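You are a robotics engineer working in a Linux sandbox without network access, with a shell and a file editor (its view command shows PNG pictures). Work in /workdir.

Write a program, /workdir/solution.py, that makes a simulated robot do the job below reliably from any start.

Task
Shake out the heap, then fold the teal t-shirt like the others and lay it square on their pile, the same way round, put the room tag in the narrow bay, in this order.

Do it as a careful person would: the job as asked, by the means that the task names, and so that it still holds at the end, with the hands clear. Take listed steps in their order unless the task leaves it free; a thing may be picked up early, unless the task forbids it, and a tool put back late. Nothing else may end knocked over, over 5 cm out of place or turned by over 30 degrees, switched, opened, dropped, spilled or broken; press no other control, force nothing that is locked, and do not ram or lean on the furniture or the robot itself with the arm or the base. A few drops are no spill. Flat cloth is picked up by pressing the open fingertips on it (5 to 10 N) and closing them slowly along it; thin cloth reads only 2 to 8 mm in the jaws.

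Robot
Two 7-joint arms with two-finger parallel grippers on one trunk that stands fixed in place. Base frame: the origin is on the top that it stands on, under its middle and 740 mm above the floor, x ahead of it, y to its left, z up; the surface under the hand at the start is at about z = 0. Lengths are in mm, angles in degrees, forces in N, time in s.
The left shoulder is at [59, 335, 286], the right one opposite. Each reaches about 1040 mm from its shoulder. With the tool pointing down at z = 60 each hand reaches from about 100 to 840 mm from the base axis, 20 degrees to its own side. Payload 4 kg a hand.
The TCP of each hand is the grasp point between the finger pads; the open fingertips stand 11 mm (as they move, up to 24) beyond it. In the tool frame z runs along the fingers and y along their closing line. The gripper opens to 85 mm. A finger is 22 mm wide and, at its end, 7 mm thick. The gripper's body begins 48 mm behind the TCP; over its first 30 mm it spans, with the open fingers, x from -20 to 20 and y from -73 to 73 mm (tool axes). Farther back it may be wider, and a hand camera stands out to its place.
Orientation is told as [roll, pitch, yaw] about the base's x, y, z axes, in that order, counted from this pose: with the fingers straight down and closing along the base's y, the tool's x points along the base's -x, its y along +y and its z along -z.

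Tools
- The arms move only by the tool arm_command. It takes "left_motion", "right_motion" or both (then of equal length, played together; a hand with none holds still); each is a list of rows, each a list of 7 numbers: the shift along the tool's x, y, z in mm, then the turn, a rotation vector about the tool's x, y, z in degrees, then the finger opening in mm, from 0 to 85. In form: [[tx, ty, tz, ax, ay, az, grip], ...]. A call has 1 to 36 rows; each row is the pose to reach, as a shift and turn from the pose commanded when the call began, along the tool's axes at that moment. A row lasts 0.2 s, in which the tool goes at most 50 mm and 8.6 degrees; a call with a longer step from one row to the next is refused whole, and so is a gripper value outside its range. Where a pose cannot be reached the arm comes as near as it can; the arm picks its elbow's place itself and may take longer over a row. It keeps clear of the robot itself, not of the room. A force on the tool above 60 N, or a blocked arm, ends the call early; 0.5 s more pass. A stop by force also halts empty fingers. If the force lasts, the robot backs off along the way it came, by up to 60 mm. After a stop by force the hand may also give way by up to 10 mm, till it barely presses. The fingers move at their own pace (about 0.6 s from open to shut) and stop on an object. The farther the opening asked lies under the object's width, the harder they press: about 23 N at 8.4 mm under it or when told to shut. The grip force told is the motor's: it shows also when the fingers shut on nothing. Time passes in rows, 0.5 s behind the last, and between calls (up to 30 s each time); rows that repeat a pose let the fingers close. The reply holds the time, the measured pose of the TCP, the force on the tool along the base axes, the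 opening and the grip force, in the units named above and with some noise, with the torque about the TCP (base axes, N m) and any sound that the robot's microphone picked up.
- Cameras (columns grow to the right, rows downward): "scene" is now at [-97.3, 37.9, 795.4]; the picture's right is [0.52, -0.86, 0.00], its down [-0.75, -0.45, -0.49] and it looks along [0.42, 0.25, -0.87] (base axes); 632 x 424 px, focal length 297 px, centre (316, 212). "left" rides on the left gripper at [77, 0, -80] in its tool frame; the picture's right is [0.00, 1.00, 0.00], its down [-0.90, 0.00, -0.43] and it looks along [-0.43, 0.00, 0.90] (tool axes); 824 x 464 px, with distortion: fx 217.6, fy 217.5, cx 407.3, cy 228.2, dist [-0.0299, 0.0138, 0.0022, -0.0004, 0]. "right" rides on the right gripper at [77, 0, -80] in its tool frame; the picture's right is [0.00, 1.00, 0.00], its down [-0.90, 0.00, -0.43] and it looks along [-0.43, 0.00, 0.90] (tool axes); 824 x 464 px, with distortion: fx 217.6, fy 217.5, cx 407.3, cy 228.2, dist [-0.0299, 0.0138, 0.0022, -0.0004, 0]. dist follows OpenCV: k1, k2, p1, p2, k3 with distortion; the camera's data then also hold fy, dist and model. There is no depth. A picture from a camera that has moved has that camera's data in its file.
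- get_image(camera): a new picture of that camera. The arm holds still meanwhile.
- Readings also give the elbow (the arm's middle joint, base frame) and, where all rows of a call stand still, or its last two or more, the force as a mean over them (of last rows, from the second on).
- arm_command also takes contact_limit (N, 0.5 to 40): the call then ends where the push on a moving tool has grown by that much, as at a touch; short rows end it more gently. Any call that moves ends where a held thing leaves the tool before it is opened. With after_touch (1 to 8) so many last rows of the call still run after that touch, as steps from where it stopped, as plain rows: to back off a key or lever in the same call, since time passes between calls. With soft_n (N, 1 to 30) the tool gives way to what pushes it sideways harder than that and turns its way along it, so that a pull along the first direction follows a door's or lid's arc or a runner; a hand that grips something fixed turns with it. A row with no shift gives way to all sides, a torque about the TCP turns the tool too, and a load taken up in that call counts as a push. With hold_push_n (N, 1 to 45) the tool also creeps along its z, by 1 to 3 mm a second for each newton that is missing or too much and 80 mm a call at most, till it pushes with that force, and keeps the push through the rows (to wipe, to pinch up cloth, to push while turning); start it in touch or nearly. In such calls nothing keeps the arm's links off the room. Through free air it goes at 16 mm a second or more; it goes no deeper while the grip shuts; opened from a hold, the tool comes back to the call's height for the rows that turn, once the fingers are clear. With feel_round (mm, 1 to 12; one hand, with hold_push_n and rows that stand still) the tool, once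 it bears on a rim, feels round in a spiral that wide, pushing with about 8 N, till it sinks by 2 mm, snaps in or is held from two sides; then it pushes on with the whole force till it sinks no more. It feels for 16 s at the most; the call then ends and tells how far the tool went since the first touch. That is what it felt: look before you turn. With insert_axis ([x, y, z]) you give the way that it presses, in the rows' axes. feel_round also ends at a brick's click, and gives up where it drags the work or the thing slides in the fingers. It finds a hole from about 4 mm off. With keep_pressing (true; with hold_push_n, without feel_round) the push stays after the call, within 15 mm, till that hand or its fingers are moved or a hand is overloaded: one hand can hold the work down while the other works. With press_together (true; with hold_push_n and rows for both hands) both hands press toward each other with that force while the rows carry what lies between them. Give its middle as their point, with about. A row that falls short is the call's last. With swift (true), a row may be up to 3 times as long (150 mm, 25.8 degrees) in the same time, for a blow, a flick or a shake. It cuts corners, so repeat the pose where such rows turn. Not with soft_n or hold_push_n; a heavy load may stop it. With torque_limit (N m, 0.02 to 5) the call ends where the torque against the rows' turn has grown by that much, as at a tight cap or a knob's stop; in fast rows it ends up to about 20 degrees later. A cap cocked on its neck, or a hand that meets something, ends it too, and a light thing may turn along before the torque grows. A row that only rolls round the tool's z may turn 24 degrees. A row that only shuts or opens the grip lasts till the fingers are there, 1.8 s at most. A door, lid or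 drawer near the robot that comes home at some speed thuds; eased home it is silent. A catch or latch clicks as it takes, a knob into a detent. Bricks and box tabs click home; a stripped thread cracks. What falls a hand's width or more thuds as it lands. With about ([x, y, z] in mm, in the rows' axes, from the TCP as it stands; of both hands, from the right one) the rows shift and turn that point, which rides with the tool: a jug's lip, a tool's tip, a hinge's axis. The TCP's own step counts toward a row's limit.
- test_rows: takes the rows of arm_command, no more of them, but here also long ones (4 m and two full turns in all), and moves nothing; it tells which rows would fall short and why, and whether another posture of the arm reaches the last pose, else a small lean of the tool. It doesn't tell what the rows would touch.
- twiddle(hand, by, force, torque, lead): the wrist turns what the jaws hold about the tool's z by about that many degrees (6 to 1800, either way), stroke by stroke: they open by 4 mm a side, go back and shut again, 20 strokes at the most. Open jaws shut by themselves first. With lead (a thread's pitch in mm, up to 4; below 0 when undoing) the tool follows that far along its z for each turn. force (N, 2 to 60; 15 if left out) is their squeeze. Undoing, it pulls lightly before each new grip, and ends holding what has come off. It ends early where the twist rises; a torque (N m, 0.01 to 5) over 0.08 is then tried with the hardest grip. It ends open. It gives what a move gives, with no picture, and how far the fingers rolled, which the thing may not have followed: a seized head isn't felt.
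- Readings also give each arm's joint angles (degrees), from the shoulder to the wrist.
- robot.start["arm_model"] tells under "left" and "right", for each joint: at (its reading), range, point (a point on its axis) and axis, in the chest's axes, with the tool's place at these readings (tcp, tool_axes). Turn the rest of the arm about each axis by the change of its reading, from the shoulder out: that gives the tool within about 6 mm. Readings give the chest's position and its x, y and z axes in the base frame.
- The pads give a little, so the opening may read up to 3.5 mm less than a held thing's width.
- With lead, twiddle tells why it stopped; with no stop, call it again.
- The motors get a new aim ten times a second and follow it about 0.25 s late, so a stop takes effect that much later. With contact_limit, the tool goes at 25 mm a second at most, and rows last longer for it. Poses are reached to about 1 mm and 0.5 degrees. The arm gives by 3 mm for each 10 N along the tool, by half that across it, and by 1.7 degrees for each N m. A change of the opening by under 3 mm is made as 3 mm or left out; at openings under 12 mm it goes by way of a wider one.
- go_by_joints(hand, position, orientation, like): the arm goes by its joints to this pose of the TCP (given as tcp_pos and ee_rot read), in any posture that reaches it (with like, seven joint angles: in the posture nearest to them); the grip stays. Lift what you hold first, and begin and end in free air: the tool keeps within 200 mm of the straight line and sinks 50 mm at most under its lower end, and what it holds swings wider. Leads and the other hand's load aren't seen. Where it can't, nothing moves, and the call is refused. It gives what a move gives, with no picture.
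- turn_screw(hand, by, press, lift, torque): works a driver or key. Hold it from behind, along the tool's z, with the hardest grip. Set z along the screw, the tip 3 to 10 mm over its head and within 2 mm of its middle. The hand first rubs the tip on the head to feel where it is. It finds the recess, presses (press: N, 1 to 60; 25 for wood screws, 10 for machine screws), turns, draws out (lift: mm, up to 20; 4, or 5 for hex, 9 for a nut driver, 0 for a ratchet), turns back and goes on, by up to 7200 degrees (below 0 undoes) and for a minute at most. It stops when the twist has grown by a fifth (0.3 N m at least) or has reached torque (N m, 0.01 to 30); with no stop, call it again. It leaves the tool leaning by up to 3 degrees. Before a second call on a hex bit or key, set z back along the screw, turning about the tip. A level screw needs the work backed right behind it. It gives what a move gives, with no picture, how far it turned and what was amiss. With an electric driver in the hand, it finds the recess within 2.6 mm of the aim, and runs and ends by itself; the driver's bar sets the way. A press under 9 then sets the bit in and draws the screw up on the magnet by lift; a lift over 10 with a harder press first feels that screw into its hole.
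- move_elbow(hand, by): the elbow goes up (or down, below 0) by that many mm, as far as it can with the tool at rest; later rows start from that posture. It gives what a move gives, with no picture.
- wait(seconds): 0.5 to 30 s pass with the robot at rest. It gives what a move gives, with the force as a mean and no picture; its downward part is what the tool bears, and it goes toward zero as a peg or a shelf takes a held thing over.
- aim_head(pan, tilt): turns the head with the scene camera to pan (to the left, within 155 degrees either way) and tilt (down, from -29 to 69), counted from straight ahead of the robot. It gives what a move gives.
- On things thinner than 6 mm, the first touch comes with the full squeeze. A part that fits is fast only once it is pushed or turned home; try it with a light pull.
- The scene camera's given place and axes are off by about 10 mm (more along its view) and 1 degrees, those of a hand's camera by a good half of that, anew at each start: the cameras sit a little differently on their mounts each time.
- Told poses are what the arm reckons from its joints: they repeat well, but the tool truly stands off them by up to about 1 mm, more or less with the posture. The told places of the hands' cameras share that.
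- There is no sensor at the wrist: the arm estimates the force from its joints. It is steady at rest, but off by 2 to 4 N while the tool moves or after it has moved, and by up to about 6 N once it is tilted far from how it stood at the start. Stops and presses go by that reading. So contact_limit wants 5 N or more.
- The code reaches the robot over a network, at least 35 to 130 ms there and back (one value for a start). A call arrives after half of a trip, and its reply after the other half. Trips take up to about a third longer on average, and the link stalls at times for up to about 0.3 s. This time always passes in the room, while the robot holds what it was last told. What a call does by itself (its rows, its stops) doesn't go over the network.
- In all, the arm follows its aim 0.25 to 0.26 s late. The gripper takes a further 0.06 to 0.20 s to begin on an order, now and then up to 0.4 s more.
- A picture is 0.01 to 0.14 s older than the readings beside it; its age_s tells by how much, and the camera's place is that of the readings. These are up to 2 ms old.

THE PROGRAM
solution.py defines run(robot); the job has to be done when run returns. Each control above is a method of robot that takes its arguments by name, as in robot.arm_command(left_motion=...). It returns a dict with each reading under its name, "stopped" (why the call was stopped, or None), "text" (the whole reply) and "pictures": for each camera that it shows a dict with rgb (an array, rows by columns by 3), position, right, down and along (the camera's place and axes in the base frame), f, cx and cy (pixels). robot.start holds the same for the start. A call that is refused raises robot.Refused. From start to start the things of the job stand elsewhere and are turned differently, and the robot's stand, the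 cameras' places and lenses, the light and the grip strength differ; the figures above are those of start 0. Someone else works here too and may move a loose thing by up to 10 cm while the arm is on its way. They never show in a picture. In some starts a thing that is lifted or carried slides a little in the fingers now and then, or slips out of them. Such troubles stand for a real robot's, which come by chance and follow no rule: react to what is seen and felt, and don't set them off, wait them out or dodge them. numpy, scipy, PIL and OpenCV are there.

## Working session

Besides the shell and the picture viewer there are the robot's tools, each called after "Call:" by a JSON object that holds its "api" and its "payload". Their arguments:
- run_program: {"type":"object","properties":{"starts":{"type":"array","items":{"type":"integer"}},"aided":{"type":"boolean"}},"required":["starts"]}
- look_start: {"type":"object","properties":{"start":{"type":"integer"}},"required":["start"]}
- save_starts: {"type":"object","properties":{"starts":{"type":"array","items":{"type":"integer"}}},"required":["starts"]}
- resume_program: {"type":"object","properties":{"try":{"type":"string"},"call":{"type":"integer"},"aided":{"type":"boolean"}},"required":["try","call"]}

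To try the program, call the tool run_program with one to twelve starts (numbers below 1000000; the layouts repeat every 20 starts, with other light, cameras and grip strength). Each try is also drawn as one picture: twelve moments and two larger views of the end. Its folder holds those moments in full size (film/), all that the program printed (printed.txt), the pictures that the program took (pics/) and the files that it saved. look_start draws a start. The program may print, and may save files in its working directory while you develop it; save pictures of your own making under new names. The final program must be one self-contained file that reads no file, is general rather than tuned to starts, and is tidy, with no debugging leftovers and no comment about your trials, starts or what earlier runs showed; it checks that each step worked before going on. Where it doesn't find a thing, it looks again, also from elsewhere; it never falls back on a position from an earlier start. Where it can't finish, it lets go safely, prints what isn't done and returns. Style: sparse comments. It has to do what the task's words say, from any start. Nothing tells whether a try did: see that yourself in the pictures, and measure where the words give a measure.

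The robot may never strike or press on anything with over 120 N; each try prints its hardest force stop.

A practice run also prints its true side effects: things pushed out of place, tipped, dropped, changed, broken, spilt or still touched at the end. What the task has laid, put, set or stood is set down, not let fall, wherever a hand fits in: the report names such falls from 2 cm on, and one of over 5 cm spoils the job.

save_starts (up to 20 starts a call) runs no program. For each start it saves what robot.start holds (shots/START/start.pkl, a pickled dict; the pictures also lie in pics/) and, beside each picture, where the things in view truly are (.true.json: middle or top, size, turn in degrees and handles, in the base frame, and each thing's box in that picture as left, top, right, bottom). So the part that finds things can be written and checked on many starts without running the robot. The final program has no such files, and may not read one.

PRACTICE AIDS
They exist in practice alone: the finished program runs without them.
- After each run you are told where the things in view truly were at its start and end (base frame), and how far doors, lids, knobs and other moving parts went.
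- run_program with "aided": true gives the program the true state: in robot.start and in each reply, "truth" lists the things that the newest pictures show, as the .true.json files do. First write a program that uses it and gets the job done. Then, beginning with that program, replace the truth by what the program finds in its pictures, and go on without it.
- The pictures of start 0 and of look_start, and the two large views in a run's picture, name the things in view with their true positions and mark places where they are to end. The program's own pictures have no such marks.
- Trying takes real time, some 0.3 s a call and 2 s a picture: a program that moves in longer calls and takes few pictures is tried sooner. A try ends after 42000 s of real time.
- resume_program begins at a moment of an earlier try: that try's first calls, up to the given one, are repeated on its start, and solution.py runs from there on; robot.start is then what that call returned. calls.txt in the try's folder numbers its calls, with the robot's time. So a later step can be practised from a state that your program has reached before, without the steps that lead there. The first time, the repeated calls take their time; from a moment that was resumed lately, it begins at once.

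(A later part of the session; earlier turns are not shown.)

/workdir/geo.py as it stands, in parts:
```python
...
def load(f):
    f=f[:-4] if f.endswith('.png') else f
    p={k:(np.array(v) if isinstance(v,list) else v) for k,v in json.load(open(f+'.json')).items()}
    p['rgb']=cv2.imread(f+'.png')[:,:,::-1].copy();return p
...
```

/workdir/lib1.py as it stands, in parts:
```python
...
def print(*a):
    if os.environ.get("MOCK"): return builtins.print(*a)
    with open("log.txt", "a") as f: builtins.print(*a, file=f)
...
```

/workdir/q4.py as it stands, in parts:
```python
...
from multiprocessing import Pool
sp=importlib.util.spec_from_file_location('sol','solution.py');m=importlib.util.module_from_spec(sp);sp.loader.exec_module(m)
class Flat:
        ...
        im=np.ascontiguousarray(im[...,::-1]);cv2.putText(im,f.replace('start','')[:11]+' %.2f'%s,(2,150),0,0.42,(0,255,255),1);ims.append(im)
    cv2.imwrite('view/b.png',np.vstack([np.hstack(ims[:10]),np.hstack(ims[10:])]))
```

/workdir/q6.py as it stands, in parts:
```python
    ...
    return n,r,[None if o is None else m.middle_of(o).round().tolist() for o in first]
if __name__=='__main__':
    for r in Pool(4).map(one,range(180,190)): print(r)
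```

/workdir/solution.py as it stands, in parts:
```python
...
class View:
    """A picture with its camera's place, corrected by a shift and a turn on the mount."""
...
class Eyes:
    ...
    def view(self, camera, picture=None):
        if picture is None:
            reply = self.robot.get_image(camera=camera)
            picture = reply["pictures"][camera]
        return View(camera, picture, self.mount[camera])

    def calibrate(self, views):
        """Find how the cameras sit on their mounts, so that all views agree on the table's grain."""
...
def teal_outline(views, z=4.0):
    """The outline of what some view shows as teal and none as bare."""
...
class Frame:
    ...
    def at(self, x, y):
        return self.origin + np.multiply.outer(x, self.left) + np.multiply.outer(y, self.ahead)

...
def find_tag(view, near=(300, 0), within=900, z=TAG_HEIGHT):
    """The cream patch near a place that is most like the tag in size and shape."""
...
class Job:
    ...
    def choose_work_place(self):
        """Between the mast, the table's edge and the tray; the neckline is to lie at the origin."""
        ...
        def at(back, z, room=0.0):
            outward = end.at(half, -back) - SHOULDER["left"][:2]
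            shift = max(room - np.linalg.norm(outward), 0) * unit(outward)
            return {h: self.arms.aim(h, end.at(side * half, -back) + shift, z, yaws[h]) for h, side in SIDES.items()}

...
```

View /workdir/view/a.png

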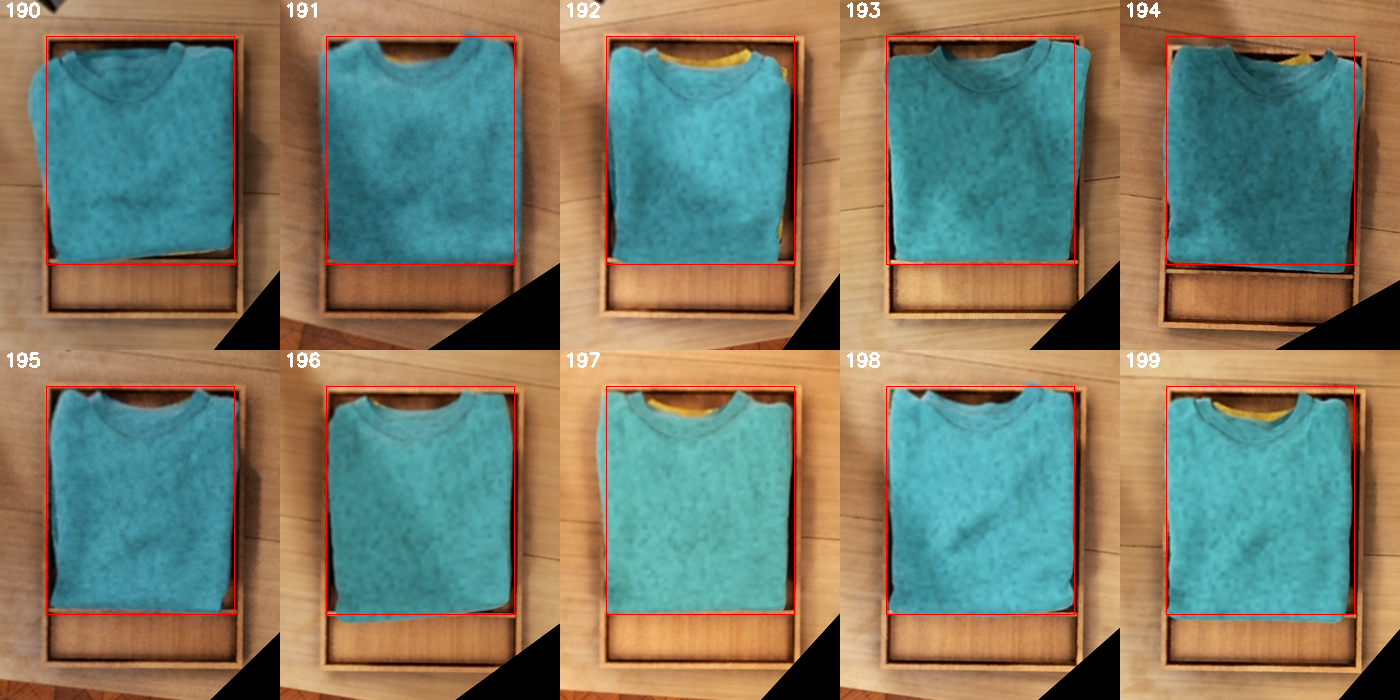

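```bash
cd /workdir && cat > q7.py <<'E'
import glob,os,numpy as np,cv2,geo,importlib.util
from multiprocessing import Pool
sp=importlib.util.spec_from_file_location('sol','solution.py');m=importlib.util.module_from_spec(sp);sp.loader.exec_module(m)
num=lambda f:int(os.path.basename(f).split('_')[0]);cam=lambda f:f[:-4].split('_')[-1]
def files(n): return sorted(glob.glob(f'runs/021_start{n}/pics/*.png'),key=lambda f:(num(f),f))
def one(n):
    fs=files(n)[9:];r=[]
    for i,f in enumerate(fs):
        if cam(f)=='scene': break
        v=m.View(cam(f),geo.load(f))
        if cam(f)=='right' and num(fs[i-1])>=num(f)-2:
            o=m.teal_outline([m.View('left',geo.load(fs[i-1])),v])
            r.append('-' if o is None else '%d'%(cv2.contourArea(o.astype(np.float32))/1000))
        elif cam(f)=='left' and not(i+1<len(fs) and cam(fs[i+1])=='right' and num(fs[i+1])<=num(f)+2): r.append('L%d'%num(f))
    return n,' '.join(r)
if __name__=='__main__':
    for r in Pool(4).map(one,range(190,200)): print(*r)
    fs=files(192)[-5:]+[files(n)[-1] for n in(193,194,196)];ims=[]
    for f in fs:
        im=cv2.resize(cv2.imread(f),(560,315));cv2.putText(im,f[14:],(4,16),0,0.6,(0,255,255),2);ims.append(im)
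    cv2.imwrite('view/b.png',np.vstack([np.hstack(ims[i:i+2]) for i in range(0,8,2)]))
E
python q7.py; tail -42 runs/021_start192/calls.txt | tr '\n' ';'; echo; cmp solution.py runs/021_start190/solution.py && echo same file
```

```text
190 L14 94 130 121 94 65 35 L100 L107 L114 L118
191 L14 90 126 135 127 99 72 36 L112 L120 L127 L131
192 L14 89 123 135 130 92 64 31 L111 L120 L127 L130
193 L14 108 132 121 127 L83 134 136 119 130 123 126 132 L176 39 L197 47 L221 85 136 126 125 145 142 109 75 74 36 L335 L342 L348 L351
194 L14 107 140 133 102 72 37 L98 L107 L114 L120 L127 L133 64 L156 63 L179 99 129 128 129 105 139 134 L274 104 73 36 L307 L315 L321 L324
195 L15 99 132 114 128 112 118 105 122 109 121 111 L168 73 L192 90 131 134 99 70 34 L265 L272 L279 L282
196 L14 97 135 132 99 72 36 L99 L107 L114 L118
197 L15 91 125 135 130 132 130 97 69 35 L135 L142 L149 L153
198 L16 94 128 134 126 L81 95 68 35 L116 L125 L132 L137 27 L161 51 L184 83 83 131 135 131 100 70 36 L273 L281 L287 L290
199 L14 95 134 140 136 99 70 36 L109 L116 L123 L127
97 212.8 s arm_command;98 217.2 s arm_command;99 218.9 s arm_command;100 219.0 s get_image;101 221.1 s arm_command;102 222.3 s arm_command;103 222.4 s get_image;104 222.7 s get_image;105 226.5 s arm_command;106 228.6 s arm_command;107 228.7 s get_image;108 230.1 s arm_command;109 231.8 s arm_command;110 233.0 s arm_command;111 236.8 s arm_command;112 239.6 s arm_command;113 240.3 s arm_command;114 242.2 s arm_command;115 243.5 s arm_command;116 244.5 s arm_command;117 245.6 s arm_command;118 249.5 s arm_command;119 251.5 s arm_command;120 252.9 s arm_command;121 253.9 s arm_command;122 255.9 s arm_command;123 256.0 s get_image;124 256.3 s get_image;125 259.3 s arm_command;126 260.3 s arm_command;127 260.4 s get_image;128 262.4 s arm_command;129 264.2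 s arm_command;130 265.4 s arm_command;131 266.9 s arm_command;132 268.9 s arm_command;133 269.8 s arm_command;134 271.8 s arm_command;135 273.9 s arm_command;136 274.9 s arm_command;137 275.0 s get_image;138 278.4 s arm_command;
same file
```

View /workdir/view/b.png

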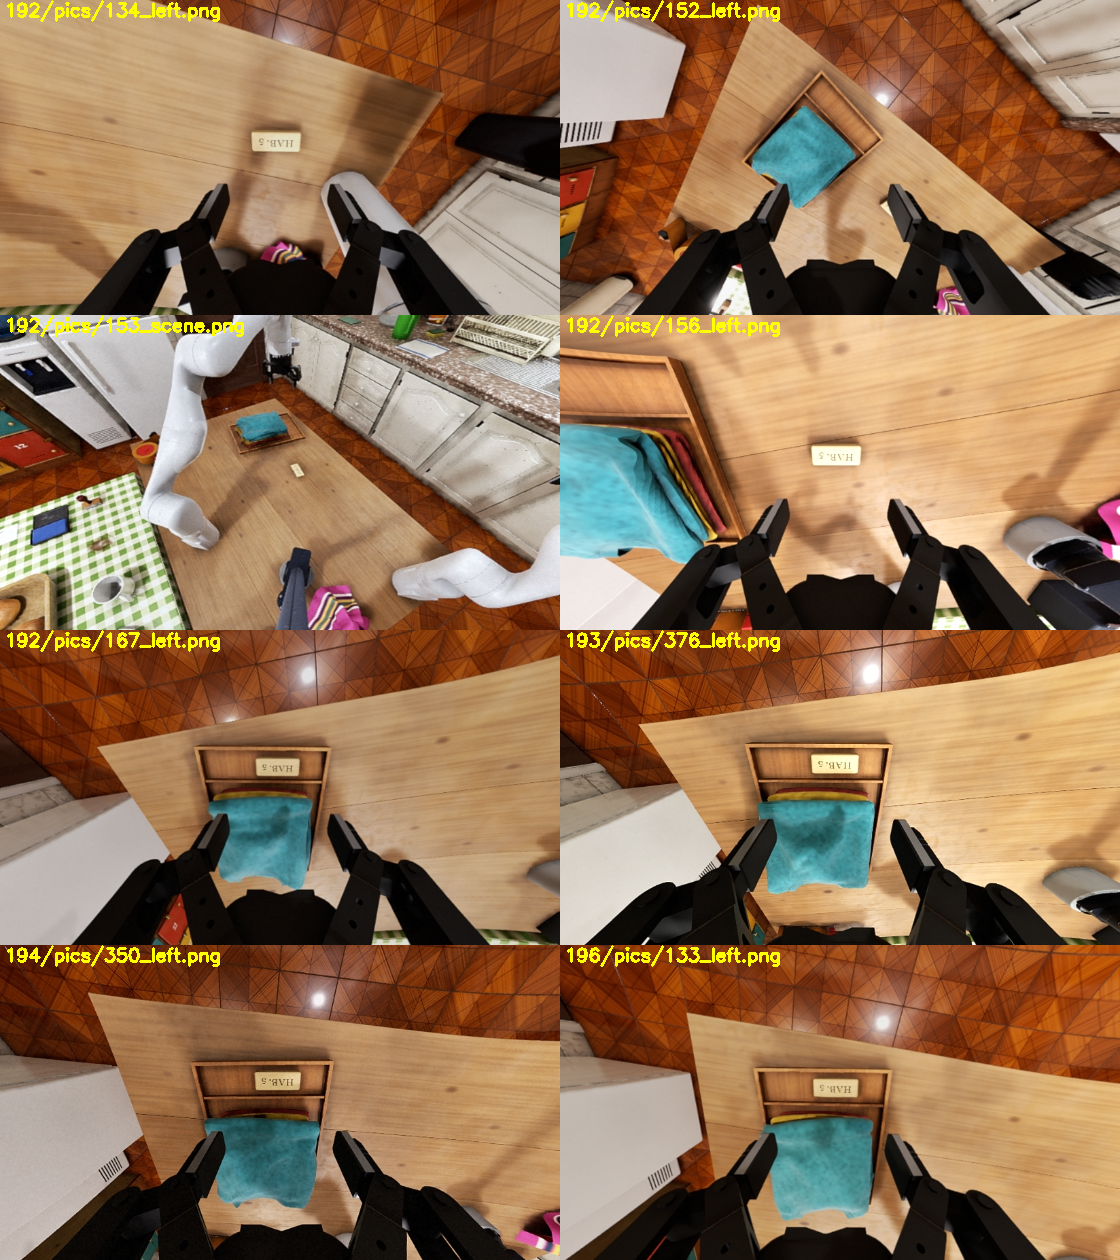

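```bash
cd /workdir && ls runs/021_start192/film; python - <<'E'
from q7 import *
fs=files(192);e=m.Eyes(None);vs=e.calibrate([e.view(cam(f),geo.load(f)) for f in fs[:9]])
head,hands=[v for v in vs if v.camera=='scene'],[v for v in vs if v.camera!='scene']
j=m.Job.__new__(m.Job);j.table=next(filter(None,map(m.find_table,head+hands)));j.pile=next(filter(None,map(m.find_pile,hands+head)));j.choose_work_place()
t=m.find_tag(e.view('left',geo.load('runs/021_start192/pics/156_left.png')))
print('tag between the pick-ups',t.origin.round(),round(t.angle),'| where put_down sets a load',(j.work.at(0,-230)+110*j.work.ahead).round())
E
grep -n -E 'DBG|truth|pickle|[^_a-z]open\(' solution.py; wc -l solution.py
```

```text
00_0s.png
01_23s.png
02_46s.png
03_66s.png
04_84s.png
05_104s.png
06_129s.png
07_154s.png
08_184s.png
09_217s.png
10_249s.png
11_278s.png
tag between the pick-ups [449.  90.] 35 | where put_down sets a load [449.  90.]
1363 solution.py
```

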